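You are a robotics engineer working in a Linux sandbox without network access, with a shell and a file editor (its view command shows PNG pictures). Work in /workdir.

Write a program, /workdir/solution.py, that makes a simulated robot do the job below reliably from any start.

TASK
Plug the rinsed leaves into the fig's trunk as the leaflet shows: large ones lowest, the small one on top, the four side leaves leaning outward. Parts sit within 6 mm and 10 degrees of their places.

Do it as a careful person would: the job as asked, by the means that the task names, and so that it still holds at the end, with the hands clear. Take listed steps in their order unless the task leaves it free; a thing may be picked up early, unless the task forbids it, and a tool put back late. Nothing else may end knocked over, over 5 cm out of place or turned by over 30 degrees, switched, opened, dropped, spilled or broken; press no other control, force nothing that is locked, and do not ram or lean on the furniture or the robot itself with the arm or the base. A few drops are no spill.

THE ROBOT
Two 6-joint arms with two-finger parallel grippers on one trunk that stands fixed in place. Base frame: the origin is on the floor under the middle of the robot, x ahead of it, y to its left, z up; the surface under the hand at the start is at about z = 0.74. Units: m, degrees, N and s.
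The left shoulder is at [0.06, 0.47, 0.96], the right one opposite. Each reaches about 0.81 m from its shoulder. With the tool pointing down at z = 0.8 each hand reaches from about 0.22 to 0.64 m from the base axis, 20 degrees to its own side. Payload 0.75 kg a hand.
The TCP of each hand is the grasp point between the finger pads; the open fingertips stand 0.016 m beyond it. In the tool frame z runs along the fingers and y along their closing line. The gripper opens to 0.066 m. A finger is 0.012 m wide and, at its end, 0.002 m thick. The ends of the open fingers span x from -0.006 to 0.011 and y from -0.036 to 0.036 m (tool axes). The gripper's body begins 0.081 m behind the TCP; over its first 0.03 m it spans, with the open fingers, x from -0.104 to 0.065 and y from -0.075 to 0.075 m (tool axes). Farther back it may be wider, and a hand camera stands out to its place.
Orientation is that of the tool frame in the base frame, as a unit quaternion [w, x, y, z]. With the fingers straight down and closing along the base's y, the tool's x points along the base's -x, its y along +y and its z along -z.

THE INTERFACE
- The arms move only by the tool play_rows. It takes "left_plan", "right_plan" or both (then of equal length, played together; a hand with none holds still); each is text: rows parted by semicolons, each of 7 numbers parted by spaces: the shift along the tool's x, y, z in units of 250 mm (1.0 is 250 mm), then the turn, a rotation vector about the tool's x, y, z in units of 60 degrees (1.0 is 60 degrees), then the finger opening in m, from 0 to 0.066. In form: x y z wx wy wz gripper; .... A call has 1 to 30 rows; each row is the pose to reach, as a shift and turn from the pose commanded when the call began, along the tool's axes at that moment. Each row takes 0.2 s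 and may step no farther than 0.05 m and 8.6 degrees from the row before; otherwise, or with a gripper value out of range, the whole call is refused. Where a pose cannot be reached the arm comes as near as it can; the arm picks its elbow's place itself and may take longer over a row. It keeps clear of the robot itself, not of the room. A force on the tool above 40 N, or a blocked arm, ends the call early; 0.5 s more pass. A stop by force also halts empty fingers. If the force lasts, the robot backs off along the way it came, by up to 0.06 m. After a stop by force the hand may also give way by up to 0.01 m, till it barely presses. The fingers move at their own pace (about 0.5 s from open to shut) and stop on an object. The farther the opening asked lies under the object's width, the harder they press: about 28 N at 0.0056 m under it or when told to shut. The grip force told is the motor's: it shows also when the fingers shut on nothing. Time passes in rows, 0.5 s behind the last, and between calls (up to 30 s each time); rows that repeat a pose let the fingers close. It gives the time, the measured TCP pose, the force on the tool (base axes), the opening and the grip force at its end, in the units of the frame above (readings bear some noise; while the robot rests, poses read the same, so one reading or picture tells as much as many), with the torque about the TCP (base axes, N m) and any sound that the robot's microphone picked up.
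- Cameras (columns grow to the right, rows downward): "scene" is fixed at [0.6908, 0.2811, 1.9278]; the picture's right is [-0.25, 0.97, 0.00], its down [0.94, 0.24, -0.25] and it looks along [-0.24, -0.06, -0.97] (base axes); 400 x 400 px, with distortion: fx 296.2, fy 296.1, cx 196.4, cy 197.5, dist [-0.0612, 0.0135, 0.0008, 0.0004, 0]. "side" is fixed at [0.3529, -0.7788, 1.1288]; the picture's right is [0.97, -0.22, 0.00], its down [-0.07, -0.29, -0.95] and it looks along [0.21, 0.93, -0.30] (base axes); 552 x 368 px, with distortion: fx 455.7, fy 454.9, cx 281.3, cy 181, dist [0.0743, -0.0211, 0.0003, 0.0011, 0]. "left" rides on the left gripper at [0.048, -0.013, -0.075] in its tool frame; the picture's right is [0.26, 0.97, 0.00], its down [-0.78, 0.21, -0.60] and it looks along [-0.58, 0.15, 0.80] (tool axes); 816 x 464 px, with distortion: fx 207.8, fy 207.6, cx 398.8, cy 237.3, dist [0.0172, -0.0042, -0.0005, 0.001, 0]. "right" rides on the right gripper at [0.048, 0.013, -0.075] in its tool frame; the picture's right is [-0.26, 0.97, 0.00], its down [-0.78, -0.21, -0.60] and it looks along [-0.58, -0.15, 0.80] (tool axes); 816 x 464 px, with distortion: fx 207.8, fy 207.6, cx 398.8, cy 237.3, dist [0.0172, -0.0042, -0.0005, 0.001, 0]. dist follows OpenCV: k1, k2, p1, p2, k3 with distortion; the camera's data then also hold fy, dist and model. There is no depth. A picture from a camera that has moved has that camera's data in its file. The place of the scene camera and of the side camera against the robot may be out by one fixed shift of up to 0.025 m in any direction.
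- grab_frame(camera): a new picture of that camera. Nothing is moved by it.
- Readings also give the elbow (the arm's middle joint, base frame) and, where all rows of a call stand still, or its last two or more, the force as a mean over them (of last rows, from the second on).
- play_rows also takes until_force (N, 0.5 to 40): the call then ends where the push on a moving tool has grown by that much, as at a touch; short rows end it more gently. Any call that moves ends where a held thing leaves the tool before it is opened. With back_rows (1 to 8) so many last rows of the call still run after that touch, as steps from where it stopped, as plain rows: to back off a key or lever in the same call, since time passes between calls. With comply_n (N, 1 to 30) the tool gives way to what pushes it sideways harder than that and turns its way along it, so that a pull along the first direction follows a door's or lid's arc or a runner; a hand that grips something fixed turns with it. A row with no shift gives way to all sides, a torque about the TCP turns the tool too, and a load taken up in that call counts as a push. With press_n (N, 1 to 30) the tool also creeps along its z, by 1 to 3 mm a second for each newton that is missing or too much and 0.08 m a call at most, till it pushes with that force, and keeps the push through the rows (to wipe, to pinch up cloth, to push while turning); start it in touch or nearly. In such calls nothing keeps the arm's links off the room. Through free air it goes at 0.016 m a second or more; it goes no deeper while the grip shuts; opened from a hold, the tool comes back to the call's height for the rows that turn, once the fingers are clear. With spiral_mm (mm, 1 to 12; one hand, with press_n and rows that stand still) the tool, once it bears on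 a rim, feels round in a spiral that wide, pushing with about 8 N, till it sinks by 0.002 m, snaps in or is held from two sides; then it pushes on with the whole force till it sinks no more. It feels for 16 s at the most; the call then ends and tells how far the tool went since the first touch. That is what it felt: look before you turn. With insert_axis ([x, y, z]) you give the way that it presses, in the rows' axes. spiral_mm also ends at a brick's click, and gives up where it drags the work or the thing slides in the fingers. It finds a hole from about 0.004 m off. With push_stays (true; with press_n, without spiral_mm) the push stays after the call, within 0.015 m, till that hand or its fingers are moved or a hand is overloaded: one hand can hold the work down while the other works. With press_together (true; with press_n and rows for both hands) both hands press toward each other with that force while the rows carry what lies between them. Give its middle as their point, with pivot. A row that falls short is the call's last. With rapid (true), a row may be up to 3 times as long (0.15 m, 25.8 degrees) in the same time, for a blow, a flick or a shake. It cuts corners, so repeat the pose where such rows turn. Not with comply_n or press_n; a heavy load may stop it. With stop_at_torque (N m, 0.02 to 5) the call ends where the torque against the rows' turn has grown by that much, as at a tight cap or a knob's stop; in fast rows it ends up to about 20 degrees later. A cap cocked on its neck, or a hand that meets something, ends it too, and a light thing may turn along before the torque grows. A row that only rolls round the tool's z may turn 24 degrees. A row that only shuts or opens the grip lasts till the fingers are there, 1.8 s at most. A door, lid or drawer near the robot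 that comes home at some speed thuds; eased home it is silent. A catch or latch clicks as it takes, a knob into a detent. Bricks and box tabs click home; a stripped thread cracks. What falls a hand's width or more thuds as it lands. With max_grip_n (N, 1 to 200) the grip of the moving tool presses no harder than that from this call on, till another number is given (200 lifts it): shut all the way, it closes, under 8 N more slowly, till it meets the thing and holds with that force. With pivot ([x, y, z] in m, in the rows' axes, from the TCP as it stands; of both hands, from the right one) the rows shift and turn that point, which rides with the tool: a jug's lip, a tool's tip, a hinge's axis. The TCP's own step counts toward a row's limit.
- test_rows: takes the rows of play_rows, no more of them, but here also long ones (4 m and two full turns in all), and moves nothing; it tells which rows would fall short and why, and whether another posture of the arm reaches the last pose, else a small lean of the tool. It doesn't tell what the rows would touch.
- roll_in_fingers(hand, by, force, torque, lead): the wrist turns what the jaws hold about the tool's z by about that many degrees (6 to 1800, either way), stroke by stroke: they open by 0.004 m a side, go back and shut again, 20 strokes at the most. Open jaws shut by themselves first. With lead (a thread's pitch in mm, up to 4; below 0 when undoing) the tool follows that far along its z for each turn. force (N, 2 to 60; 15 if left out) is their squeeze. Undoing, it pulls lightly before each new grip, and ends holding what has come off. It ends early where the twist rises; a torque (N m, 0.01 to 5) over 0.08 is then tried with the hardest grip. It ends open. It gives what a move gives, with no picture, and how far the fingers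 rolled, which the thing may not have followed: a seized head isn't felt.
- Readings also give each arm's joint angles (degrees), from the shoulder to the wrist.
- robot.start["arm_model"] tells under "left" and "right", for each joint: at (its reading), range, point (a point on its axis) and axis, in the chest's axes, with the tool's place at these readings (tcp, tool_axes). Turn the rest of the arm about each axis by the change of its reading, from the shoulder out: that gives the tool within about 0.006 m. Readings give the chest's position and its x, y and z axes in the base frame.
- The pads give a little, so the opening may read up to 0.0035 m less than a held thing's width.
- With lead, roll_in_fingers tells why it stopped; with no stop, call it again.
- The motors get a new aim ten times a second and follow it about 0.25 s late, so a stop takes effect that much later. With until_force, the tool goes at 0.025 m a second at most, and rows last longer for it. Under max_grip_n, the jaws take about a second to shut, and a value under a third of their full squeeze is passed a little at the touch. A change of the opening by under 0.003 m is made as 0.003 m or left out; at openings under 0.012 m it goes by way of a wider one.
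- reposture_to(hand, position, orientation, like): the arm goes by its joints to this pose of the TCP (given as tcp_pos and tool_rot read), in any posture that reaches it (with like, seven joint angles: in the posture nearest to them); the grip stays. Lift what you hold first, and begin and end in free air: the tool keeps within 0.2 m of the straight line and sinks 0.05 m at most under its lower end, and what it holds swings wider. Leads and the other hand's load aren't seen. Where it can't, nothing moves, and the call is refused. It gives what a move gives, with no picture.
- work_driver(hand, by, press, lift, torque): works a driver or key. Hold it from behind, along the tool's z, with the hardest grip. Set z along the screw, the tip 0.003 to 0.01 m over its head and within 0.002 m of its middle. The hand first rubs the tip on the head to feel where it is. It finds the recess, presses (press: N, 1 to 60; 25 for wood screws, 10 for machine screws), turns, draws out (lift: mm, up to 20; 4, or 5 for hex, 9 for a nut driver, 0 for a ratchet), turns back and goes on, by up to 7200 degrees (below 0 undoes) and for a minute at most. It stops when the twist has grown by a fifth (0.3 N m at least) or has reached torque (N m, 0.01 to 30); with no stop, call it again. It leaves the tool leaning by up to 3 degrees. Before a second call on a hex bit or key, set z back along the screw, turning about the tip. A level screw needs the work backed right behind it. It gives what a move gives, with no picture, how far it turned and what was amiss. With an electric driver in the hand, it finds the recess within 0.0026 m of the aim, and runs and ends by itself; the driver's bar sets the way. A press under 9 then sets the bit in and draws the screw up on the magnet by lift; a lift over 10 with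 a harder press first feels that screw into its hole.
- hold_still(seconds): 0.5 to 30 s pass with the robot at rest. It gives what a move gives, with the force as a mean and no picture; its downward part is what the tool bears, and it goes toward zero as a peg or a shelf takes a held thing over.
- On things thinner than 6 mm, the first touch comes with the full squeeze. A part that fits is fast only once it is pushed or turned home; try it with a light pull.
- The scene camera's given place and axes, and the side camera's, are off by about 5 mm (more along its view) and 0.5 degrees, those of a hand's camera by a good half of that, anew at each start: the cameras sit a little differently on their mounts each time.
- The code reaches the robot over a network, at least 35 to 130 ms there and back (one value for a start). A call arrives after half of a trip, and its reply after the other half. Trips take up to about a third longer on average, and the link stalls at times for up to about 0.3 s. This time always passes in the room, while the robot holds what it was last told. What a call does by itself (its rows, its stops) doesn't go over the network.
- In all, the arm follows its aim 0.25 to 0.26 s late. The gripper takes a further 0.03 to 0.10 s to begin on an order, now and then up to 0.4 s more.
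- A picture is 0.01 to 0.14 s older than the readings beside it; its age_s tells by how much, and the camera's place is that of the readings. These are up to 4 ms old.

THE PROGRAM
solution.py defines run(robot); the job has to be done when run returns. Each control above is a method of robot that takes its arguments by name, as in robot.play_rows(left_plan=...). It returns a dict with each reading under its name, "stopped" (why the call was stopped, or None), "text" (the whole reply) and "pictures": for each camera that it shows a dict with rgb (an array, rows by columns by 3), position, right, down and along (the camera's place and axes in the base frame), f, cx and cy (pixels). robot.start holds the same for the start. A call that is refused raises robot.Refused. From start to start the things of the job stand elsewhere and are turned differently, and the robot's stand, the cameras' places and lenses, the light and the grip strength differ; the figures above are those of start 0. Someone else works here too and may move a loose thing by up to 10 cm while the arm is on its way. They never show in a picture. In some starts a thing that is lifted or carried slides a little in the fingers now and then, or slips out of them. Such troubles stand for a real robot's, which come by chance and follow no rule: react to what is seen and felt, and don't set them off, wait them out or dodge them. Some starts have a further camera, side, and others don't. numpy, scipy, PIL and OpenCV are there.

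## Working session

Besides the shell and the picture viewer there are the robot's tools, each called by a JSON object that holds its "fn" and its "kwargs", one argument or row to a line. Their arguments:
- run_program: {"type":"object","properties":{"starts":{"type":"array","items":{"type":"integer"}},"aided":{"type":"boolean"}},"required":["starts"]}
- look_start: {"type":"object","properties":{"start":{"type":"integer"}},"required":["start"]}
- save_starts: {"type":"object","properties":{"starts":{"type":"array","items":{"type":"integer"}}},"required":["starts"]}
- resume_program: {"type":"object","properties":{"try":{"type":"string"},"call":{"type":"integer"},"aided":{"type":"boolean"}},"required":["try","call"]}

Start 0 reads:
t: 0.0
left_tcp_pos: [0.3394, 0.7003, 1.0125]
left_tool_rot: [-0.011, -0.001, 1.0, -0.01]
left_ft_force: [-0.4, 0.2, 0.2]
left_ft_torque: [-0.06, 0.02, -0.01]
left_width: 0.066
left_grip_force: 0.0
left_joint angles: [-39.5, 2.3, 0.0, 96.4, 0.0, 83.0, -39.4]
left_elbow: [0.115, 0.5149, 1.2569]
right_tcp_pos: [0.3071, -0.1749, 1.1169]
right_tool_rot: [-0.004, -0.002, 1.0, -0.006]
right_ft_force: [-0.3, 0.1, 0.1]
right_ft_torque: [-0.01, 0.05, 0.0]
right_width: 0.066
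right_grip_force: 0.1
right_joint angles: [50.1, 6.9, 0.0, 70.3, 0.0, 103.6, 49.8]
right_elbow: [0.1209, -0.3971, 1.251]
chest position: [0.0, 0.0001, 0.96]
chest axes: [[1.0, -0.0002, 0.0], [0.0002, 1.0, 0.0], [0.0, 0.0, 1.0]]
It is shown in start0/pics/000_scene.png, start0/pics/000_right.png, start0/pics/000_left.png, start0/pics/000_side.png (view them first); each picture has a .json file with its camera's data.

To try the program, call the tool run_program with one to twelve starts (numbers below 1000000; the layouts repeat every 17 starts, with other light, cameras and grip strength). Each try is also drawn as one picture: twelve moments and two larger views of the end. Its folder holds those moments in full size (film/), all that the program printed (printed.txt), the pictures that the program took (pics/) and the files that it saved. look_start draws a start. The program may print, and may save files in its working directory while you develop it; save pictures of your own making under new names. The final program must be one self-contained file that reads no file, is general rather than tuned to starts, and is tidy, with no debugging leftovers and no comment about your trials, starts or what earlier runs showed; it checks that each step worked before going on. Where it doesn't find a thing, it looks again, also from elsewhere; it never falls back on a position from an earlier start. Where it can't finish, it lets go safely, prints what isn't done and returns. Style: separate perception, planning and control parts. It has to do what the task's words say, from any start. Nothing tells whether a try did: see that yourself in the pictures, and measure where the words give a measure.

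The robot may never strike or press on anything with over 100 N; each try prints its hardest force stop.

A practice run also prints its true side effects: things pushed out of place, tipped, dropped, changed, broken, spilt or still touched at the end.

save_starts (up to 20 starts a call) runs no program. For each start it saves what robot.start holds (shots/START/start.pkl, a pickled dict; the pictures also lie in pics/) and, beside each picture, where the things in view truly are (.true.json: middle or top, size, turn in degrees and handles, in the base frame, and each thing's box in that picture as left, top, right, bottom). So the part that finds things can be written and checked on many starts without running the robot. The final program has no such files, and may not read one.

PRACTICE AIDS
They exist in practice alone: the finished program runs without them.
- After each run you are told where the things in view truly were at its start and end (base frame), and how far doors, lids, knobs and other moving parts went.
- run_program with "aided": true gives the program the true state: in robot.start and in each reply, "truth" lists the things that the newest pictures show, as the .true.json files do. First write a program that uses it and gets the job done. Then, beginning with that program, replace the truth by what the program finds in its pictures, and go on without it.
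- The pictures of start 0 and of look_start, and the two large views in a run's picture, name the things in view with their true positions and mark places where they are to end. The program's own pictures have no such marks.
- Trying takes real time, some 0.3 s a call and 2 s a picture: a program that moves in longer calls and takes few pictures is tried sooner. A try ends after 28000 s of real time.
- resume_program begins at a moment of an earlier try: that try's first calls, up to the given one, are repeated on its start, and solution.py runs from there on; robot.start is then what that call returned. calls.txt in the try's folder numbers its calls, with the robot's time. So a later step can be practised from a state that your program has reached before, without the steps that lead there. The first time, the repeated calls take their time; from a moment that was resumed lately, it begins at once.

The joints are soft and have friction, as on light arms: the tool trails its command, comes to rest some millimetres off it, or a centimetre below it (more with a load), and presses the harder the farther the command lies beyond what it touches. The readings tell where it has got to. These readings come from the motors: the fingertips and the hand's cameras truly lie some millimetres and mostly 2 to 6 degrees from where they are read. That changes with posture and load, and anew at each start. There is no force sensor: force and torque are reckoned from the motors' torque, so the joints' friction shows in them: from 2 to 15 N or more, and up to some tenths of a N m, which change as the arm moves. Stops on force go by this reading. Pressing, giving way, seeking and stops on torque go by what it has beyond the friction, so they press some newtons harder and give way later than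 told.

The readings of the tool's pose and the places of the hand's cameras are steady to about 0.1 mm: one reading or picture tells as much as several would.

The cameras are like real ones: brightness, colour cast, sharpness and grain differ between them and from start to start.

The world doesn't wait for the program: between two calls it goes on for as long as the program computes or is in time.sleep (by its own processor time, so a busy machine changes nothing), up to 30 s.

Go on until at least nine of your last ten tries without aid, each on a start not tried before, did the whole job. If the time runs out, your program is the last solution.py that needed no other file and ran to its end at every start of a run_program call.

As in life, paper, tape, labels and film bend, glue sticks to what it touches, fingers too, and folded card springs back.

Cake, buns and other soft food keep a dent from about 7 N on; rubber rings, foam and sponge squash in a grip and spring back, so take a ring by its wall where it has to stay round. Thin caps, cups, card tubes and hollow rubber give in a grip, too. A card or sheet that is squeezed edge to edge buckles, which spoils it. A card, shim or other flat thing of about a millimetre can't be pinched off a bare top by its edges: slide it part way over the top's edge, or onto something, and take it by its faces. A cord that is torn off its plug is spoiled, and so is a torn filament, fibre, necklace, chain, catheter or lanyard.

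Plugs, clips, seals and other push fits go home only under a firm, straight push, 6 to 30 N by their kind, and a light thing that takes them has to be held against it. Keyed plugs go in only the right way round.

```bash
cd /workdir; ls -laR . | head -50; for f in start0/pics/*.json; do echo $f; cat $f; echo; done; nproc; free -g; python3 -c "import cv2, scipy, numpy; print(cv2.__version__, scipy.__version__, numpy.__version__)"; pip list 2>/dev/null
```

```text
.:
total 16
drwxr-xr-x  4 agent agent 4096 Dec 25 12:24 .
drwxr-xr-x 22 root  root  4096 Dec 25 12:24 ..
drwxr-xr-x  2 agent agent 4096 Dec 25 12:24 pics
drwxr-xr-x  3 agent agent 4096 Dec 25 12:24 start0

./pics:
total 8
drwxr-xr-x 2 agent agent 4096 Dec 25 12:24 .
drwxr-xr-x 4 agent agent 4096 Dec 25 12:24 ..

./start0:
total 12
drwxr-xr-x 3 agent agent 4096 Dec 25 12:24 .
drwxr-xr-x 4 agent agent 4096 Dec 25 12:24 ..
drwxr-xr-x 2 agent agent 4096 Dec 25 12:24 pics

./start0/pics:
total 1364
drwxr-xr-x 2 agent agent   4096 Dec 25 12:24 .
drwxr-xr-x 3 agent agent   4096 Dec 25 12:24 ..
-rw-r--r-- 1 agent agent    274 Jan  1  1970 000_left.json
-rw-r--r-- 1 agent agent 414256 Jan  1  1970 000_left.png
-rw-r--r-- 1 agent agent    276 Jan  1  1970 000_right.json
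-rw-r--r-- 1 agent agent 453054 Jan  1  1970 000_right.png
-rw-r--r-- 1 agent agent    275 Jan  1  1970 000_scene.json
-rw-r--r-- 1 agent agent 229733 Jan  1  1970 000_scene.png
-rw-r--r-- 1 agent agent    276 Jan  1  1970 000_side.json
-rw-r--r-- 1 agent agent 263519 Jan  1  1970 000_side.png
start0/pics/000_left.json
{"position": [0.2926, 0.689, 1.0887], "right": [-0.257, 0.9664, -0.0119], "down": [0.7889, 0.2169, 0.5749], "along": [0.5581, 0.1384, -0.8181], "f": 207.8, "cx": 398.8, "cy": 237.3, "fy": 207.6, "dist": [0.0172, -0.0042, -0.0005, 0.001, 0], "model": "radial", "age_s": 0.04}
start0/pics/000_right.json
{"position": [0.2592, -0.1605, 1.192], "right": [0.254, 0.9671, -0.0133], "down": [0.7817, -0.1971, 0.5918], "along": [0.5697, -0.1606, -0.806], "f": 207.8, "cx": 398.8, "cy": 237.3, "fy": 207.6, "dist": [0.0172, -0.0042, -0.0005, 0.001, 0], "model": "radial", "age_s": 0.031}
start0/pics/000_scene.json
{"position": [0.6908, 0.2811, 1.9278], "right": [-0.2482, 0.9687, 0.0], "down": [0.9375, 0.2402, -0.2519], "along": [-0.244, -0.0625, -0.9678], "f": 296.2, "cx": 196.4, "cy": 197.5, "fy": 296.1, "dist": [-0.0612, 0.0135, 0.0008, 0.0004, 0], "model": "radial", "age_s": 0.033}
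start0/pics/000_side.json
{"position": [0.3529, -0.7788, 1.1288], "right": [0.9746, -0.2241, 0.0], "down": [-0.0674, -0.2933, -0.9536], "along": [0.2137, 0.9294, -0.301], "f": 455.7, "cx": 281.3, "cy": 181.0, "fy": 454.9, "dist": [0.0743, -0.0211, 0.0003, 0.0011, 0], "model": "radial", "age_s": 0.032}
2
               total        used        free      shared  buff/cache   available
Mem:               3           0           3           0           0           3
Swap:              0           0           0
4.12.0 1.16.1 2.3.5
```

View /workdir/start0/pics/000_scene.png

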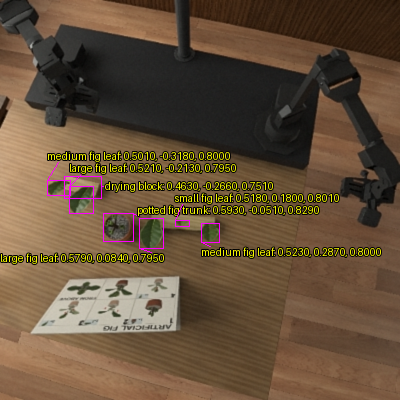

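View /workdir/start0/pics/000_right.png

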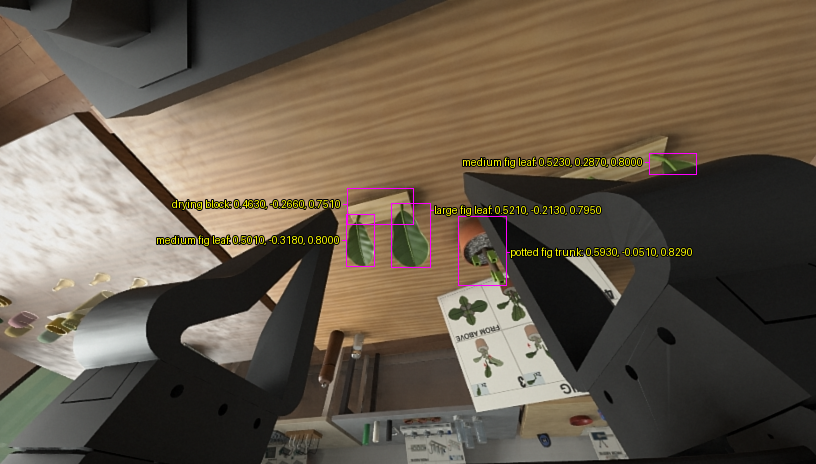

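View /workdir/start0/pics/000_left.png

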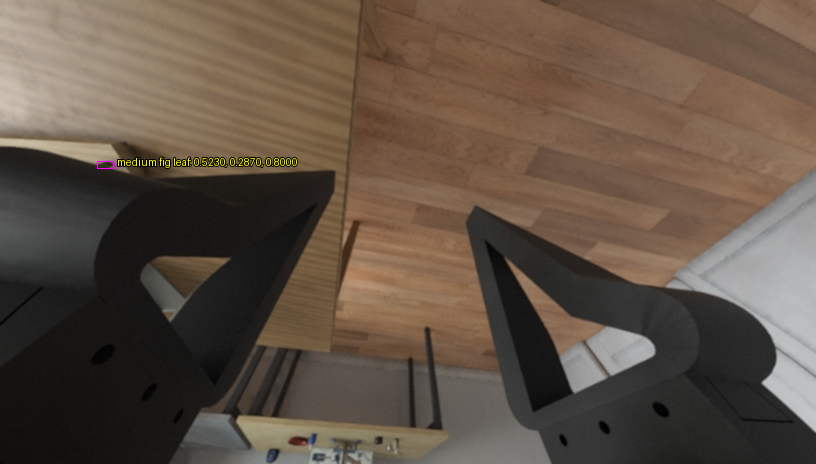

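View /workdir/start0/pics/000_side.png

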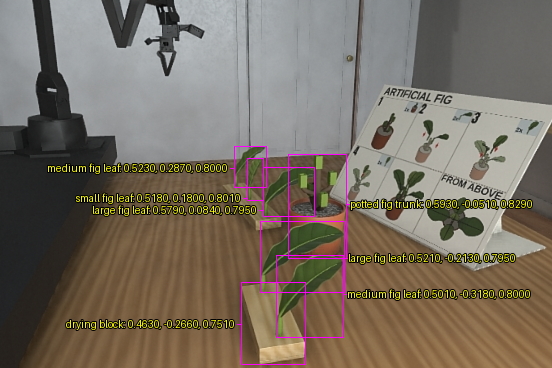

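{"fn": "save_starts", "kwargs": {
  "starts": [0,1,2,3,4,5,6,7,8,9,10,11,12,13,14,15,16]
}}

```text
shots/0: start.pkl, pics/000_scene.true.json, pics/000_right.true.json, pics/000_left.true.json, pics/000_side.true.json
shots/1: start.pkl, pics/000_scene.true.json, pics/000_right.true.json, pics/000_left.true.json, pics/000_side.true.json
shots/2: start.pkl, pics/000_scene.true.json, pics/000_right.true.json, pics/000_left.true.json, pics/000_side.true.json
shots/3: start.pkl, pics/000_scene.true.json, pics/000_right.true.json, pics/000_left.true.json, pics/000_side.true.json
shots/4: start.pkl, pics/000_scene.true.json, pics/000_right.true.json, pics/000_left.true.json, pics/000_side.true.json
shots/5: start.pkl, pics/000_scene.true.json, pics/000_right.true.json, pics/000_left.true.json, pics/000_side.true.json
shots/6: start.pkl, pics/000_scene.true.json, pics/000_right.true.json, pics/000_left.true.json, pics/000_side.true.json
shots/7: start.pkl, pics/000_scene.true.json, pics/000_right.true.json, pics/000_left.true.json, pics/000_side.true.json
shots/8: start.pkl, pics/000_scene.true.json, pics/000_right.true.json, pics/000_left.true.json, pics/000_side.true.json
shots/9: start.pkl, pics/000_scene.true.json, pics/000_right.true.json, pics/000_left.true.json, pics/000_side.true.json
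shots/10: start.pkl, pics/000_scene.true.json, pics/000_right.true.json, pics/000_left.true.json, pics/000_side.true.json
shots/11: start.pkl, pics/000_scene.true.json, pics/000_right.true.json, pics/000_left.true.json, pics/000_side.true.json
shots/12: start.pkl, pics/000_scene.true.json, pics/000_right.true.json, pics/000_left.true.json, pics/000_side.true.json
shots/13: start.pkl, pics/000_scene.true.json, pics/000_right.true.json, pics/000_left.true.json, pics/000_side.true.json
shots/14: start.pkl, pics/000_scene.true.json, pics/000_right.true.json, pics/000_left.true.json, pics/000_side.true.json
shots/15: start.pkl, pics/000_scene.true.json, pics/000_right.true.json, pics/000_left.true.json, pics/000_side.true.json
shots/16: start.pkl, pics/000_scene.true.json, pics/000_right.true.json, pics/000_left.true.json, pics/000_side.true.json
```

{"fn": "look_start", "kwargs": {
  "start": 1
}}

```text
t: 0.0
left_tcp_pos: [0.3261, 0.1329, 0.9905]
left_tool_rot: [-0.005, 0.002, 1.0, 0.005]
left_ft_force: [0.3, -0.2, -0.3]
left_ft_torque: [0.01, -0.02, 0.03]
left_width: 0.0661
left_grip_force: 0.0
left_joint angles: [51.6, 15.1, 0.0, 83.4, 0.1, 82.5, 51.3]
left_elbow: [0.1442, 0.3639, 1.2342]
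right_tcp_pos: [0.3108, -0.1679, 1.1063]
right_tool_rot: [-0.004, -0.002, 1.0, -0.006]
right_ft_force: [0.0, -0.2, 0.1]
right_ft_torque: [0.0, -0.03, 0.02]
right_width: 0.0661
right_grip_force: 0.0
right_joint angles: [50.3, 8.2, 0.0, 70.8, 0.0, 102.0, 50.1]
right_elbow: [0.125, -0.3921, 1.2482]
chest position: [-0.0, 0.0003, 0.96]
chest axes: [[1.0, -0.0002, 0.0], [0.0002, 1.0, 0.0], [0.0, 0.0, 1.0]]
pictures: runs/002_start1/pics/000_scene.png, runs/002_start1/pics/000_right.png, runs/002_start1/pics/000_left.png, runs/002_start1/pics/000_side.png
```

```bash
cd /workdir; ls -R shots/0 runs; for f in shots/0/pics/*.true.json; do echo $f; cat $f; echo; done; python3 -c "
import pickle
d=pickle.load(open('shots/0/start.pkl','rb'))
for k,v in d.items():
    if k=='pictures':
        for c,p in v.items(): print(c,{a:(b.shape if a=='rgb' else b) for a,b in p.items()})
    else: print(k,repr(v))
"
```

```text
runs:
002_start1

runs/002_start1:
pics

runs/002_start1/pics:
000_left.json
000_left.png
000_right.json
000_right.png
000_scene.json
000_scene.png
000_side.json
000_side.png

shots/0:
pics
start.pkl

shots/0/pics:
000_left.json
000_left.png
000_left.true.json
000_right.json
000_right.png
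000_right.true.json
000_scene.json
000_scene.png
000_scene.true.json
000_side.json
000_side.png
000_side.true.json
shots/0/pics/000_left.true.json
{"time_s": 0.0, "things": [{"name": "potted fig trunk", "centre": [0.593, -0.051, 0.829], "size": [0.104, 0.104, 0.178], "yaw": -85.0, "tilt": 0, "foot_top_z": [0.74, 0.918]}, {"name": "medium fig leaf", "centre": [0.523, 0.287, 0.8], "size": [0.08, 0.064, 0.114], "yaw": 10.0, "tilt": 2, "foot_top_z": [0.741, 0.858], "box": [97, 161, 113, 168]}, {"name": "small fig leaf", "centre": [0.518, 0.18, 0.801], "size": [0.033, 0.048, 0.114], "yaw": 10.0, "tilt": 2, "foot_top_z": [0.743, 0.858]}, {"name": "large fig leaf", "centre": [0.579, 0.084, 0.795], "size": [0.122, 0.081, 0.108], "yaw": 10.0, "tilt": 2, "foot_top_z": [0.739, 0.852]}, {"name": "large fig leaf", "centre": [0.521, -0.213, 0.795], "size": [0.122, 0.081, 0.108], "yaw": 1.0, "tilt": 2, "foot_top_z": [0.739, 0.852]}, {"name": "medium fig leaf", "centre": [0.501, -0.318, 0.8], "size": [0.08, 0.064, 0.114], "yaw": 1.0, "tilt": 2, "foot_top_z": [0.741, 0.858]}, {"name": "drying block", "centre": [0.463, -0.266, 0.751], "size": [0.145, 0.056, 0.022], "yaw": -89.0, "tilt": 0, "foot_top_z": [0.74, 0.762]}]}
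shots/0/pics/000_right.true.json
{"time_s": 0.0, "things": [{"name": "potted fig trunk", "centre": [0.593, -0.051, 0.829], "size": [0.104, 0.104, 0.178], "yaw": -85.0, "tilt": 0, "foot_top_z": [0.74, 0.918], "box": [458, 216, 506, 285]}, {"name": "medium fig leaf", "centre": [0.523, 0.287, 0.8], "size": [0.08, 0.064, 0.114], "yaw": 10.0, "tilt": 2, "foot_top_z": [0.741, 0.858], "box": [649, 153, 696, 174]}, {"name": "small fig leaf", "centre": [0.518, 0.18, 0.801], "size": [0.033, 0.048, 0.114], "yaw": 10.0, "tilt": 2, "foot_top_z": [0.743, 0.858]}, {"name": "large fig leaf", "centre": [0.579, 0.084, 0.795], "size": [0.122, 0.081, 0.108], "yaw": 10.0, "tilt": 2, "foot_top_z": [0.739, 0.852]}, {"name": "large fig leaf", "centre": [0.521, -0.213, 0.795], "size": [0.122, 0.081, 0.108], "yaw": 1.0, "tilt": 2, "foot_top_z": [0.739, 0.852], "box": [391, 203, 430, 267]}, {"name": "medium fig leaf", "centre": [0.501, -0.318, 0.8], "size": [0.08, 0.064, 0.114], "yaw": 1.0, "tilt": 2, "foot_top_z": [0.741, 0.858], "box": [346, 214, 374, 266]}, {"name": "drying block", "centre": [0.463, -0.266, 0.751], "size": [0.145, 0.056, 0.022], "yaw": -89.0, "tilt": 0, "foot_top_z": [0.74, 0.762], "box": [347, 188, 413, 224]}]}
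shots/0/pics/000_scene.true.json
{"time_s": 0.0, "things": [{"name": "potted fig trunk", "centre": [0.593, -0.051, 0.829], "size": [0.104, 0.104, 0.178], "yaw": -85.0, "tilt": 0, "foot_top_z": [0.74, 0.918], "box": [103, 213, 133, 241]}, {"name": "medium fig leaf", "centre": [0.523, 0.287, 0.8], "size": [0.08, 0.064, 0.114], "yaw": 10.0, "tilt": 2, "foot_top_z": [0.741, 0.858], "box": [201, 223, 219, 242]}, {"name": "small fig leaf", "centre": [0.518, 0.18, 0.801], "size": [0.033, 0.048, 0.114], "yaw": 10.0, "tilt": 2, "foot_top_z": [0.743, 0.858], "box": [175, 220, 189, 226]}, {"name": "large fig leaf", "centre": [0.579, 0.084, 0.795], "size": [0.122, 0.081, 0.108], "yaw": 10.0, "tilt": 2, "foot_top_z": [0.739, 0.852], "box": [139, 218, 163, 248]}, {"name": "large fig leaf", "centre": [0.521, -0.213, 0.795], "size": [0.122, 0.081, 0.108], "yaw": 1.0, "tilt": 2, "foot_top_z": [0.739, 0.852], "box": [69, 186, 93, 213]}, {"name": "medium fig leaf", "centre": [0.501, -0.318, 0.8], "size": [0.08, 0.064, 0.114], "yaw": 1.0, "tilt": 2, "foot_top_z": [0.741, 0.858], "box": [47, 180, 70, 195]}, {"name": "drying block", "centre": [0.463, -0.266, 0.751], "size": [0.145, 0.056, 0.022], "yaw": -89.0, "tilt": 0, "foot_top_z": [0.74, 0.762], "box": [64, 176, 101, 198]}]}
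shots/0/pics/000_side.true.json
{"time_s": 0.0, "things": [{"name": "potted fig trunk", "centre": [0.593, -0.051, 0.829], "size": [0.104, 0.104, 0.178], "yaw": -85.0, "tilt": 0, "foot_top_z": [0.74, 0.918], "box": [288, 154, 346, 258]}, {"name": "medium fig leaf", "centre": [0.523, 0.287, 0.8], "size": [0.08, 0.064, 0.114], "yaw": 10.0, "tilt": 2, "foot_top_z": [0.741, 0.858], "box": [234, 146, 266, 187]}, {"name": "small fig leaf", "centre": [0.518, 0.18, 0.801], "size": [0.033, 0.048, 0.114], "yaw": 10.0, "tilt": 2, "foot_top_z": [0.743, 0.858], "box": [247, 158, 263, 200]}, {"name": "large fig leaf", "centre": [0.579, 0.084, 0.795], "size": [0.122, 0.081, 0.108], "yaw": 10.0, "tilt": 2, "foot_top_z": [0.739, 0.852], "box": [263, 167, 314, 216]}, {"name": "large fig leaf", "centre": [0.521, -0.213, 0.795], "size": [0.122, 0.081, 0.108], "yaw": 1.0, "tilt": 2, "foot_top_z": [0.739, 0.852], "box": [260, 221, 344, 292]}, {"name": "medium fig leaf", "centre": [0.501, -0.318, 0.8], "size": [0.08, 0.064, 0.114], "yaw": 1.0, "tilt": 2, "foot_top_z": [0.741, 0.858], "box": [276, 255, 343, 337]}, {"name": "drying block", "centre": [0.463, -0.266, 0.751], "size": [0.145, 0.056, 0.022], "yaw": -89.0, "tilt": 0, "foot_top_z": [0.74, 0.762], "box": [241, 282, 305, 364]}]}
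stopped None
text 't: 0.0\nleft_tcp_pos: [0.3394, 0.7003, 1.0125]\nleft_tool_rot: [-0.011, -0.001, 1.0, -0.01]\nleft_ft_force: [-0.4, 0.2, 0.2]\nleft_ft_torque: [-0.06, 0.02, -0.01]\nleft_width: 0.066\nleft_grip_force: 0.0\nleft_joint angles: [-39.5, 2.3, 0.0, 96.4, 0.0, 83.0, -39.4]\nleft_elbow: [0.115, 0.5149, 1.2569]\nright_tcp_pos: [0.3071, -0.1749, 1.1169]\nright_tool_rot: [-0.004, -0.002, 1.0, -0.006]\nright_ft_force: [-0.3, 0.1, 0.1]\nright_ft_torque: [-0.01, 0.05, 0.0]\nright_width: 0.066\nright_grip_force: 0.1\nright_joint angles: [50.1, 6.9, 0.0, 70.3, 0.0, 103.6, 49.8]\nright_elbow: [0.1209, -0.3971, 1.251]\nchest position: [0.0, 0.0001, 0.96]\nchest axes: [[1.0, -0.0002, 0.0], [0.0002, 1.0, 0.0], [0.0, 0.0, 1.0]]'
t 0.0
left_tcp_pos [0.3394, 0.7003, 1.0125]
left_tool_rot [-0.011, -0.001, 1.0, -0.01]
left_ft_force [-0.4, 0.2, 0.2]
left_ft_torque [-0.06, 0.02, -0.01]
left_width 0.066
left_grip_force 0.0
left_joint angles [-39.5, 2.3, 0.0, 96.4, 0.0, 83.0, -39.4]
left_elbow [0.115, 0.5149, 1.2569]
right_tcp_pos [0.3071, -0.1749, 1.1169]
right_tool_rot [-0.004, -0.002, 1.0, -0.006]
right_ft_force [-0.3, 0.1, 0.1]
right_ft_torque [-0.01, 0.05, 0.0]
right_width 0.066
right_grip_force 0.1
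right_joint angles [50.1, 6.9, 0.0, 70.3, 0.0, 103.6, 49.8]
right_elbow [0.1209, -0.3971, 1.251]
chest position [0.0, 0.0001, 0.96]
chest axes [[1.0, -0.0002, 0.0], [0.0002, 1.0, 0.0], [0.0, 0.0, 1.0]]
scene {'position': array([0.6908, 0.2811, 1.9278]), 'right': array([-0.2482,  0.9687,  0.    ]), 'down': array([ 0.9375,  0.2402, -0.2519]), 'along': array([-0.244 , -0.0625, -0.9678]), 'f': 296.2, 'cx': 196.4, 'cy': 197.5, 'fy': 296.1, 'dist': array([-0.0612,  0.0135,  0.0008,  0.0004,  0.    ]), 'model': 'radial', 'age_s': 0.033, 'rgb': (400, 400, 3)}
right {'position': array([ 0.2592, -0.1605,  1.192 ]), 'right': array([ 0.254 ,  0.9671, -0.0133]), 'down': array([ 0.7817, -0.1971,  0.5918]), 'along': array([ 0.5697, -0.1606, -0.806 ]), 'f': 207.8, 'cx': 398.8, 'cy': 237.3, 'fy': 207.6, 'dist': array([ 0.0172, -0.0042, -0.0005,  0.001 ,  0.    ]), 'model': 'radial', 'age_s': 0.031, 'rgb': (464, 816, 3)}
left {'position': array([0.2926, 0.689 , 1.0887]), 'right': array([-0.257 ,  0.9664, -0.0119]), 'down': array([0.7889, 0.2169, 0.5749]), 'along': array([ 0.5581,  0.1384, -0.8181]), 'f': 207.8, 'cx': 398.8, 'cy': 237.3, 'fy': 207.6, 'dist': array([ 0.0172, -0.0042, -0.0005,  0.001 ,  0.    ]), 'model': 'radial', 'age_s': 0.04, 'rgb': (464, 816, 3)}
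side {'position': array([ 0.3529, -0.7788,  1.1288]), 'right': array([ 0.9746, -0.2241,  0.    ]), 'down': array([-0.0674, -0.2933, -0.9536]), 'along': array([ 0.2137,  0.9294, -0.301 ]), 'f': 455.7, 'cx': 281.3, 'cy': 181.0, 'fy': 454.9, 'dist': array([ 0.0743, -0.0211,  0.0003,  0.0011,  0.    ]), 'model': 'radial', 'age_s': 0.032, 'rgb': (368, 552, 3)}
arm_model {'left': {'at': [-39.51, 2.28, 0.0, 96.41, -0.03, 83.05, -39.41], 'range': [[-175.0, 175.0], [-104.0, 70.0], [0.0, 0.0], [2.0, 178.0], [-175.0, 175.0], [-105.0, 126.0], [-175.0, 175.0]], 'point': [[0.06, 0.47, -0.048], [0.06, 0.47, 0.0], [0.06, 0.47, 0.0], [0.1151, 0.5155, 0.2974], [0.2676, 0.6412, 0.2672], [0.3439, 0.7041, 0.2521], [0.3414, 0.7022, 0.1474]], 'axis': [[0.0, 0.0, -1.0], [-0.6363, 0.7715, 0.0], [0.0, 0.0, 0.0], [-0.6363, 0.7715, 0.0], [-0.7626, -0.6289, 0.1511], [-0.6362, 0.7715, 0.0005], [0.0238, 0.0189, 0.9995]], 'slides': [False, False, False, False, False, False, False], 'tcp': [0.3392, 0.7004, 0.0524], 'tool_axes': [[-0.9997, -0.0023, 0.023], [-0.0028, 0.9998, -0.0188], [-0.023, -0.0189, -0.9996]]}, 'right': {'at': [50.06, 6.93, 0.0, 70.34, 0.0, 103.62, 49.81], 'range': [[-175.0, 175.0], [-104.0, 70.0], [0.0, 0.0], [2.0, 178.0], [-175.0, 175.0], [-105.0, 126.0], [-175.0, 175.0]], 'point': [[0.06, -0.47, -0.0481], [0.06, -0.47, 0.0], [0.06, -0.47, 0.0], [0.1212, -0.3969, 0.2906], [0.2464, -0.2473, 0.3347], [0.309, -0.1726, 0.3567], [0.308, -0.1738, 0.252]], 'axis': [[0.0, 0.0, 1.0], [-0.7667, 0.642, 0.0], [0.0, 0.0, 0.0], [-0.7667, 0.642, 0.0], [0.6262, 0.7479, 0.2204], [-0.7667, 0.6419, 0.0], [-0.01, -0.0118, -0.9999]], 'slides': [False, False, False, False, False, False, False], 'tcp': [0.3071, -0.1749, 0.157], 'tool_axes': [[-1.0, -0.0035, 0.0092], [-0.0036, 0.9999, -0.0118], [-0.0092, -0.0118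, -0.9999]]}}
```

View /workdir/runs/002_start1/pics/000_side.png

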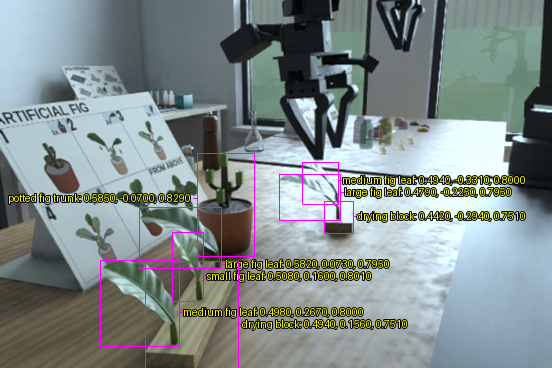

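```bash
cd /workdir; mkdir -p tmp; cat > sheet.py <<'E'
import pickle,json,cv2,numpy as np
ims=[];ims2=[]
for s in range(17):
    d=pickle.load(open(f'shots/{s}/start.pkl','rb'))
    print(s,d['left_tcp_pos'],d['right_tcp_pos'],{c:(p['rgb'].shape,p['f'],np.round(p['position'],2).tolist()) for c,p in d['pictures'].items() if c in('scene','side')}, d['pictures']['left']['rgb'].shape, d['pictures']['left']['f'])
    th={}
    for c in d['pictures']:
        for t in json.load(open(f'shots/{s}/pics/000_{c}.true.json'))['things']:
            th[(t['name'],tuple(t['centre']))]=t
    for k in sorted(th): t=th[k]; print('    ',t['name'],t['centre'],t['size'],t['yaw'],t['tilt'],t['foot_top_z'])
    ims.append(cv2.resize(d['pictures']['scene']['rgb'],(400,400)))
    if 'side' in d['pictures']: ims2.append(cv2.resize(d['pictures']['side']['rgb'],(552,368)))
while len(ims)%5: ims.append(np.zeros_like(ims[0]))
cv2.imwrite('tmp/scenes.png',np.vstack([np.hstack(ims[i:i+5]) for i in range(0,len(ims),5)])[...,::-1])
while len(ims2)%4: ims2.append(np.zeros_like(ims2[0]))
cv2.imwrite('tmp/sides.png',np.vstack([np.hstack(ims2[i:i+4]) for i in range(0,len(ims2),4)])[...,::-1])
E
python3 sheet.py
```

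```text
0 [0.3394, 0.7003, 1.0125] [0.3071, -0.1749, 1.1169] {'scene': ((400, 400, 3), 296.2, [0.69, 0.28, 1.93]), 'side': ((368, 552, 3), 455.7, [0.35, -0.78, 1.13])} (464, 816, 3) 207.8
     drying block [0.463, -0.266, 0.751] [0.145, 0.056, 0.022] -89.0 0 [0.74, 0.762]
     large fig leaf [0.521, -0.213, 0.795] [0.122, 0.081, 0.108] 1.0 2 [0.739, 0.852]
     large fig leaf [0.579, 0.084, 0.795] [0.122, 0.081, 0.108] 10.0 2 [0.739, 0.852]
     medium fig leaf [0.501, -0.318, 0.8] [0.08, 0.064, 0.114] 1.0 2 [0.741, 0.858]
     medium fig leaf [0.523, 0.287, 0.8] [0.08, 0.064, 0.114] 10.0 2 [0.741, 0.858]
     potted fig trunk [0.593, -0.051, 0.829] [0.104, 0.104, 0.178] -85.0 0 [0.74, 0.918]
     small fig leaf [0.518, 0.18, 0.801] [0.033, 0.048, 0.114] 10.0 2 [0.743, 0.858]
1 [0.3261, 0.1329, 0.9905] [0.3108, -0.1679, 1.1063] {'scene': ((400, 400, 3), 386.1, [0.28, 0.2, 1.69]), 'side': ((368, 552, 3), 490.1, [0.15, 0.67, 1.1])} (464, 816, 3) 207.8
     drying block [0.442, -0.294, 0.751] [0.145, 0.056, 0.022] -70.0 0 [0.74, 0.762]
     drying block [0.494, 0.156, 0.751] [0.25, 0.056, 0.022] -72.0 0 [0.74, 0.762]
     large fig leaf [0.479, -0.225, 0.795] [0.122, 0.081, 0.108] 20.0 2 [0.739, 0.852]
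     large fig leaf [0.582, 0.073, 0.795] [0.122, 0.081, 0.108] 18.0 2 [0.739, 0.852]
     medium fig leaf [0.494, -0.331, 0.8] [0.08, 0.064, 0.114] 20.0 2 [0.741, 0.858]
     medium fig leaf [0.498, 0.267, 0.8] [0.08, 0.064, 0.114] 18.0 2 [0.741, 0.858]
     potted fig trunk [0.585, -0.07, 0.829] [0.104, 0.104, 0.178] -76.0 0 [0.74, 0.918]
     small fig leaf [0.508, 0.16, 0.801] [0.033, 0.048, 0.114] 18.0 2 [0.743, 0.858]
2 [0.3293, 0.127, 1.0216] [0.3273, -0.1317, 1.0127] {'scene': ((400, 400, 3), 349.2, [0.41, 0.11, 1.78]), 'side': ((368, 552, 3), 492.5, [-0.21, 1.41, 1.18])} (464, 816, 3) 207.8
     drying block [0.423, 0.195, 0.751] [0.25, 0.056, 0.022] -81.0 0 [0.74, 0.762]
     drying block [0.444, -0.264, 0.751] [0.145, 0.056, 0.022] -71.0 0 [0.74, 0.762]
     large fig leaf [0.482, -0.195, 0.795] [0.122, 0.081, 0.108] 19.0 2 [0.739, 0.852]
     large fig leaf [0.498, 0.1, 0.795] [0.122, 0.081, 0.108] 9.0 2 [0.739, 0.852]
     medium fig leaf [0.443, 0.304, 0.8] [0.08, 0.064, 0.114] 9.0 2 [0.741, 0.858]
     medium fig leaf [0.496, -0.301, 0.8] [0.08, 0.064, 0.114] 19.0 2 [0.741, 0.858]
     potted fig trunk [0.595, -0.037, 0.829] [0.104, 0.104, 0.178] -77.0 0 [0.74, 0.918]
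     small fig leaf [0.437, 0.197, 0.801] [0.033, 0.048, 0.114] 9.0 2 [0.743, 0.858]
3 [0.3719, 0.1892, 1.0247] [0.3271, -0.132, 1.0554] {'scene': ((400, 400, 3), 366.2, [0.38, -0.11, 1.77]), 'side': ((368, 552, 3), 492.5, [0.08, 0.68, 1.13])} (464, 816, 3) 207.8
     drying block [0.508, 0.27, 0.751] [0.25, 0.056, 0.022] -121.0 0 [0.74, 0.762]
     drying block [0.54, -0.297, 0.751] [0.145, 0.056, 0.022] -66.0 0 [0.74, 0.762]
     large fig leaf [0.503, 0.15, 0.795] [0.122, 0.081, 0.108] -31.0 2 [0.739, 0.852]
     large fig leaf [0.571, -0.225, 0.795] [0.122, 0.081, 0.108] 24.0 2 [0.739, 0.852]
     medium fig leaf [0.594, 0.341, 0.8] [0.08, 0.064, 0.114] -31.0 2 [0.741, 0.858]
     medium fig leaf [0.596, -0.329, 0.8] [0.08, 0.064, 0.114] 24.0 2 [0.741, 0.858]
     potted fig trunk [0.611, -0.035, 0.829] [0.104, 0.104, 0.178] -116.0 0 [0.74, 0.918]
     small fig leaf [0.52, 0.262, 0.801] [0.033, 0.048, 0.114] -31.0 2 [0.743, 0.858]
4 [0.3257, 0.1373, 1.0478] [0.3141, -0.16, 1.066] {'scene': ((400, 400, 3), 370.1, [0.36, -0.14, 1.74]), 'side': ((368, 552, 3), 492.5, [-0.11, 0.44, 1.1])} (464, 816, 3) 207.8
     drying block [0.48, 0.196, 0.751] [0.25, 0.056, 0.022] -100.0 0 [0.74, 0.762]
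     drying block [0.488, -0.288, 0.751] [0.145, 0.056, 0.022] -118.0 0 [0.74, 0.762]
     large fig leaf [0.52, 0.083, 0.795] [0.122, 0.081, 0.108] -10.0 2 [0.739, 0.852]
     large fig leaf [0.564, -0.269, 0.795] [0.122, 0.081, 0.108] -28.0 2 [0.739, 0.852]
     medium fig leaf [0.496, -0.352, 0.8] [0.08, 0.064, 0.114] -28.0 2 [0.741, 0.858]
     medium fig leaf [0.534, 0.294, 0.8] [0.08, 0.064, 0.114] -10.0 2 [0.741, 0.858]
     potted fig trunk [0.605, -0.067, 0.829] [0.104, 0.104, 0.178] -124.0 0 [0.74, 0.918]
     small fig leaf [0.494, 0.194, 0.801] [0.033, 0.048, 0.114] -10.0 2 [0.743, 0.858]
5 [0.2753, 0.0888, 1.0764] [0.3435, -0.2377, 1.0818] {'scene': ((400, 400, 3), 383.2, [0.3, 0.04, 1.75]), 'side': ((368, 552, 3), 441.8, [0.2, 0.71, 1.18])} (464, 816, 3) 207.8
     drying block [0.436, -0.304, 0.751] [0.145, 0.056, 0.022] -91.0 0 [0.74, 0.762]
     drying block [0.442, 0.191, 0.751] [0.25, 0.056, 0.022] -74.0 0 [0.74, 0.762]
     large fig leaf [0.495, -0.252, 0.795] [0.122, 0.081, 0.108] -1.0 2 [0.739, 0.852]
     large fig leaf [0.527, 0.106, 0.795] [0.122, 0.081, 0.108] 16.0 2 [0.739, 0.852]
     medium fig leaf [0.449, 0.302, 0.8] [0.08, 0.064, 0.114] 16.0 2 [0.741, 0.858]
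     medium fig leaf [0.472, -0.357, 0.8] [0.08, 0.064, 0.114] -1.0 2 [0.741, 0.858]
     potted fig trunk [0.622, -0.096, 0.829] [0.104, 0.104, 0.178] -90.0 0 [0.74, 0.918]
     small fig leaf [0.456, 0.195, 0.801] [0.033, 0.048, 0.114] 16.0 2 [0.743, 0.858]
6 [0.2605, 0.1263, 1.0926] [0.3356, -0.1077, 1.021] {'scene': ((400, 400, 3), 405.3, [0.29, 0.11, 1.72]), 'side': ((368, 552, 3), 437.9, [0.3, -0.69, 1.18])} (464, 816, 3) 207.8
     drying block [0.47, -0.209, 0.751] [0.145, 0.056, 0.022] -117.0 0 [0.74, 0.762]
     drying block [0.51, 0.24, 0.751] [0.25, 0.056, 0.022] -72.0 0 [0.74, 0.762]
     large fig leaf [0.546, -0.189, 0.795] [0.122, 0.081, 0.108] -27.0 2 [0.739, 0.852]
     large fig leaf [0.598, 0.158, 0.795] [0.122, 0.081, 0.108] 18.0 2 [0.739, 0.852]
     medium fig leaf [0.479, -0.273, 0.8] [0.08, 0.064, 0.114] -27.0 2 [0.741, 0.858]
     medium fig leaf [0.513, 0.351, 0.8] [0.08, 0.064, 0.114] 18.0 2 [0.741, 0.858]
     potted fig trunk [0.582, -0.028, 0.829] [0.104, 0.104, 0.178] -66.0 0 [0.74, 0.918]
     small fig leaf [0.524, 0.244, 0.801] [0.033, 0.048, 0.114] 18.0 2 [0.743, 0.858]
7 [0.3491, 0.6877, 1.0175] [0.3452, -0.236, 1.0822] {'scene': ((400, 400, 3), 456.4, [0.34, 0.19, 1.94]), 'side': ((368, 552, 3), 492.5, [-0.02, 0.96, 1.14])} (464, 816, 3) 207.8
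     drying block [0.503, -0.305, 0.751] [0.145, 0.056, 0.022] -121.0 0 [0.74, 0.762]
     large fig leaf [0.58, -0.29, 0.795] [0.122, 0.081, 0.108] -31.0 2 [0.739, 0.852]
     large fig leaf [0.615, 0.156, 0.795] [0.122, 0.081, 0.108] 21.0 2 [0.739, 0.852]
     medium fig leaf [0.509, -0.37, 0.8] [0.08, 0.064, 0.114] -31.0 2 [0.741, 0.858]
     medium fig leaf [0.52, 0.344, 0.8] [0.08, 0.064, 0.114] 21.0 2 [0.741, 0.858]
     potted fig trunk [0.606, -0.098, 0.829] [0.104, 0.104, 0.178] -114.0 0 [0.74, 0.918]
     small fig leaf [0.536, 0.238, 0.801] [0.033, 0.048, 0.114] 21.0 2 [0.743, 0.858]
8 [0.3801, 0.1718, 0.99] [0.3117, -0.1664, 1.1019] {'scene': ((400, 400, 3), 389.3, [0.43, 0.14, 1.81]), 'side': ((368, 552, 3), 492.5, [0.4, -1.19, 1.19])} (464, 816, 3) 207.8
     drying block [0.403, 0.211, 0.751] [0.25, 0.056, 0.022] -85.0 0 [0.74, 0.762]
     drying block [0.47, -0.248, 0.751] [0.145, 0.056, 0.022] -116.0 0 [0.74, 0.762]
     large fig leaf [0.471, 0.112, 0.795] [0.122, 0.081, 0.108] 5.0 2 [0.739, 0.852]
     large fig leaf [0.545, -0.227, 0.795] [0.122, 0.081, 0.108] -26.0 2 [0.739, 0.852]
     medium fig leaf [0.431, 0.319, 0.8] [0.08, 0.064, 0.114] 5.0 2 [0.741, 0.858]
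     medium fig leaf [0.48, -0.312, 0.8] [0.08, 0.064, 0.114] -26.0 2 [0.741, 0.858]
     potted fig trunk [0.62, -0.049, 0.829] [0.104, 0.104, 0.178] -123.0 0 [0.74, 0.918]
     small fig leaf [0.417, 0.212, 0.801] [0.033, 0.048, 0.114] 5.0 2 [0.743, 0.858]
9 [0.344, 0.6938, 0.9876] [0.3237, -0.1403, 1.0598] {'scene': ((400, 400, 3), 366.7, [1.01, 0.2, 2.28]), 'side': ((368, 552, 3), 439.0, [0.65, -0.88, 1.27])} (464, 816, 3) 207.8
     large fig leaf [0.588, -0.316, 0.795] [0.122, 0.081, 0.108] 36.0 2 [0.739, 0.852]
     large fig leaf [0.643, 0.188, 0.795] [0.122, 0.081, 0.108] 31.0 2 [0.739, 0.852]
     medium fig leaf [0.517, 0.358, 0.8] [0.08, 0.064, 0.114] 31.0 2 [0.741, 0.858]
     medium fig leaf [0.633, -0.414, 0.8] [0.08, 0.064, 0.114] 36.0 2 [0.741, 0.858]
     potted fig trunk [0.604, -0.066, 0.829] [0.104, 0.104, 0.178] -108.0 0 [0.74, 0.918]
     small fig leaf [0.551, 0.256, 0.801] [0.033, 0.048, 0.114] 31.0 2 [0.743, 0.858]
10 [0.2666, 0.112, 1.0794] [0.3242, -0.1383, 1.0396] {'scene': ((400, 400, 3), 364.9, [0.35, -0.07, 1.77]), 'side': ((368, 552, 3), 443.0, [-0.22, 0.36, 1.1])} (464, 816, 3) 207.8
     drying block [0.432, 0.234, 0.751] [0.25, 0.056, 0.022] -104.0 0 [0.74, 0.762]
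     drying block [0.486, -0.325, 0.751] [0.145, 0.056, 0.022] -83.0 0 [0.74, 0.762]
     large fig leaf [0.464, 0.118, 0.795] [0.122, 0.081, 0.108] -14.0 2 [0.739, 0.852]
     large fig leaf [0.538, -0.266, 0.795] [0.122, 0.081, 0.108] 7.0 2 [0.739, 0.852]
     medium fig leaf [0.493, 0.327, 0.8] [0.08, 0.064, 0.114] -14.0 2 [0.741, 0.858]
     medium fig leaf [0.53, -0.373, 0.8] [0.08, 0.064, 0.114] 7.0 2 [0.741, 0.858]
     potted fig trunk [0.602, -0.083, 0.829] [0.104, 0.104, 0.178] -124.0 0 [0.74, 0.918]
     small fig leaf [0.446, 0.23, 0.801] [0.033, 0.048, 0.114] -14.0 2 [0.743, 0.858]
11 [0.3205, 0.1494, 1.0648] [0.2719, -0.0967, 1.0639] {'scene': ((400, 400, 3), 353.9, [0.31, -0.27, 1.71]), 'side': ((368, 552, 3), 492.5, [0.6, -1.11, 1.35])} (464, 816, 3) 207.8
     drying block [0.405, 0.165, 0.751] [0.25, 0.056, 0.022] -117.0 0 [0.74, 0.762]
     drying block [0.432, -0.231, 0.751] [0.145, 0.056, 0.022] -101.0 0 [0.74, 0.762]
     large fig leaf [0.411, 0.045, 0.795] [0.122, 0.081, 0.108] -27.0 2 [0.739, 0.852]
     large fig leaf [0.499, -0.191, 0.795] [0.122, 0.081, 0.108] -11.0 2 [0.739, 0.852]
     medium fig leaf [0.458, -0.29, 0.8] [0.08, 0.064, 0.114] -11.0 2 [0.741, 0.858]
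     medium fig leaf [0.486, 0.242, 0.8] [0.08, 0.064, 0.114] -27.0 2 [0.741, 0.858]
     potted fig trunk [0.583, -0.018, 0.829] [0.104, 0.104, 0.178] -104.0 0 [0.74, 0.918]
     small fig leaf [0.418, 0.159, 0.801] [0.033, 0.048, 0.114] -27.0 2 [0.743, 0.858]
12 [0.3523, 0.6822, 0.9791] [0.2581, -0.13, 1.1001] {'scene': ((400, 400, 3), 498.2, [0.5, 0.33, 1.91]), 'side': ((368, 552, 3), 433.8, [0.14, -0.69, 1.29])} (464, 816, 3) 207.8
     drying block [0.403, -0.264, 0.751] [0.145, 0.056, 0.022] -123.0 0 [0.74, 0.762]
     large fig leaf [0.48, -0.252, 0.795] [0.122, 0.081, 0.108] -33.0 2 [0.739, 0.852]
     large fig leaf [0.515, 0.051, 0.795] [0.122, 0.081, 0.108] -6.0 2 [0.739, 0.852]
     medium fig leaf [0.405, -0.328, 0.8] [0.08, 0.064, 0.114] -33.0 2 [0.741, 0.858]
     medium fig leaf [0.518, 0.262, 0.8] [0.08, 0.064, 0.114] -6.0 2 [0.741, 0.858]
     potted fig trunk [0.628, -0.093, 0.829] [0.104, 0.104, 0.178] -60.0 0 [0.74, 0.918]
     small fig leaf [0.483, 0.16, 0.801] [0.033, 0.048, 0.114] -6.0 2 [0.743, 0.858]
13 [0.344, 0.6927, 0.9875] [0.3023, -0.7381, 0.9825] {'scene': ((400, 400, 3), 457.5, [0.15, -0.21, 2.05]), 'side': ((368, 552, 3), 492.5, [-0.01, 1.01, 1.16])} (464, 816, 3) 207.8
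     large fig leaf [0.505, 0.096, 0.795] [0.122, 0.081, 0.108] -7.0 2 [0.739, 0.852]
     large fig leaf [0.587, -0.256, 0.795] [0.122, 0.081, 0.108] 10.0 2 [0.739, 0.852]
     medium fig leaf [0.512, 0.307, 0.8] [0.08, 0.064, 0.114] -7.0 2 [0.741, 0.858]
     medium fig leaf [0.584, -0.363, 0.8] [0.08, 0.064, 0.114] 10.0 2 [0.741, 0.858]
     potted fig trunk [0.642, -0.076, 0.829] [0.104, 0.104, 0.178] -97.0 0 [0.74, 0.918]
     small fig leaf [0.475, 0.206, 0.801] [0.033, 0.048, 0.114] -7.0 2 [0.743, 0.858]
14 [0.3567, 0.68, 1.0527] [0.2947, -0.1955, 1.115] {'scene': ((400, 400, 3), 430.3, [0.27, -0.12, 1.9]), 'side': ((368, 552, 3), 492.5, [0.03, -0.73, 1.16])} (464, 816, 3) 207.8
     drying block [0.529, -0.31, 0.751] [0.145, 0.056, 0.022] -115.0 0 [0.74, 0.762]
     large fig leaf [0.563, 0.078, 0.795] [0.122, 0.081, 0.108] 25.0 2 [0.739, 0.852]
     large fig leaf [0.604, -0.287, 0.795] [0.122, 0.081, 0.108] -25.0 2 [0.739, 0.852]
     medium fig leaf [0.455, 0.26, 0.8] [0.08, 0.064, 0.114] 25.0 2 [0.741, 0.858]
     medium fig leaf [0.541, -0.373, 0.8] [0.08, 0.064, 0.114] -25.0 2 [0.741, 0.858]
     potted fig trunk [0.613, -0.089, 0.829] [0.104, 0.104, 0.178] -113.0 0 [0.74, 0.918]
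     small fig leaf [0.479, 0.155, 0.801] [0.033, 0.048, 0.114] 25.0 2 [0.743, 0.858]
15 [0.3366, 0.1034, 0.9897] [0.3119, -0.166, 1.0699] {'scene': ((400, 400, 3), 393.1, [0.4, 0.03, 1.74]), 'side': ((368, 552, 3), 492.3, [0.09, 0.65, 1.08])} (464, 816, 3) 207.8
     drying block [0.453, 0.172, 0.751] [0.25, 0.056, 0.022] -67.0 0 [0.74, 0.762]
     drying block [0.509, -0.241, 0.751] [0.145, 0.056, 0.022] -119.0 0 [0.74, 0.762]
     large fig leaf [0.547, 0.098, 0.795] [0.122, 0.081, 0.108] 23.0 2 [0.739, 0.852]
     large fig leaf [0.585, -0.223, 0.795] [0.122, 0.081, 0.108] -29.0 2 [0.739, 0.852]
     medium fig leaf [0.447, 0.284, 0.8] [0.08, 0.064, 0.114] 23.0 2 [0.741, 0.858]
     medium fig leaf [0.517, -0.305, 0.8] [0.08, 0.064, 0.114] -29.0 2 [0.741, 0.858]
     potted fig trunk [0.614, -0.071, 0.829] [0.104, 0.104, 0.178] -116.0 0 [0.74, 0.918]
     small fig leaf [0.466, 0.178, 0.801] [0.033, 0.048, 0.114] 23.0 2 [0.743, 0.858]
16 [0.3318, 0.1192, 1.0376] [0.2923, -0.1988, 1.1195] {'scene': ((400, 400, 3), 361.7, [0.39, -0.35, 1.77]), 'side': ((368, 552, 3), 458.4, [0.53, -0.89, 1.17])} (464, 816, 3) 207.8
     drying block [0.41, 0.247, 0.751] [0.25, 0.056, 0.022] -115.0 0 [0.74, 0.762]
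     large fig leaf [0.419, 0.127, 0.795] [0.122, 0.081, 0.108] -25.0 2 [0.739, 0.852]
     large fig leaf [0.543, -0.305, 0.795] [0.122, 0.081, 0.108] 32.0 2 [0.739, 0.852]
     medium fig leaf [0.489, 0.326, 0.8] [0.08, 0.064, 0.114] -25.0 2 [0.741, 0.858]
     medium fig leaf [0.582, -0.405, 0.8] [0.08, 0.064, 0.114] 32.0 2 [0.741, 0.858]
     potted fig trunk [0.597, -0.082, 0.829] [0.104, 0.104, 0.178] -116.0 0 [0.74, 0.918]
     small fig leaf [0.423, 0.241, 0.801] [0.033, 0.048, 0.114] -25.0 2 [0.743, 0.858]
```

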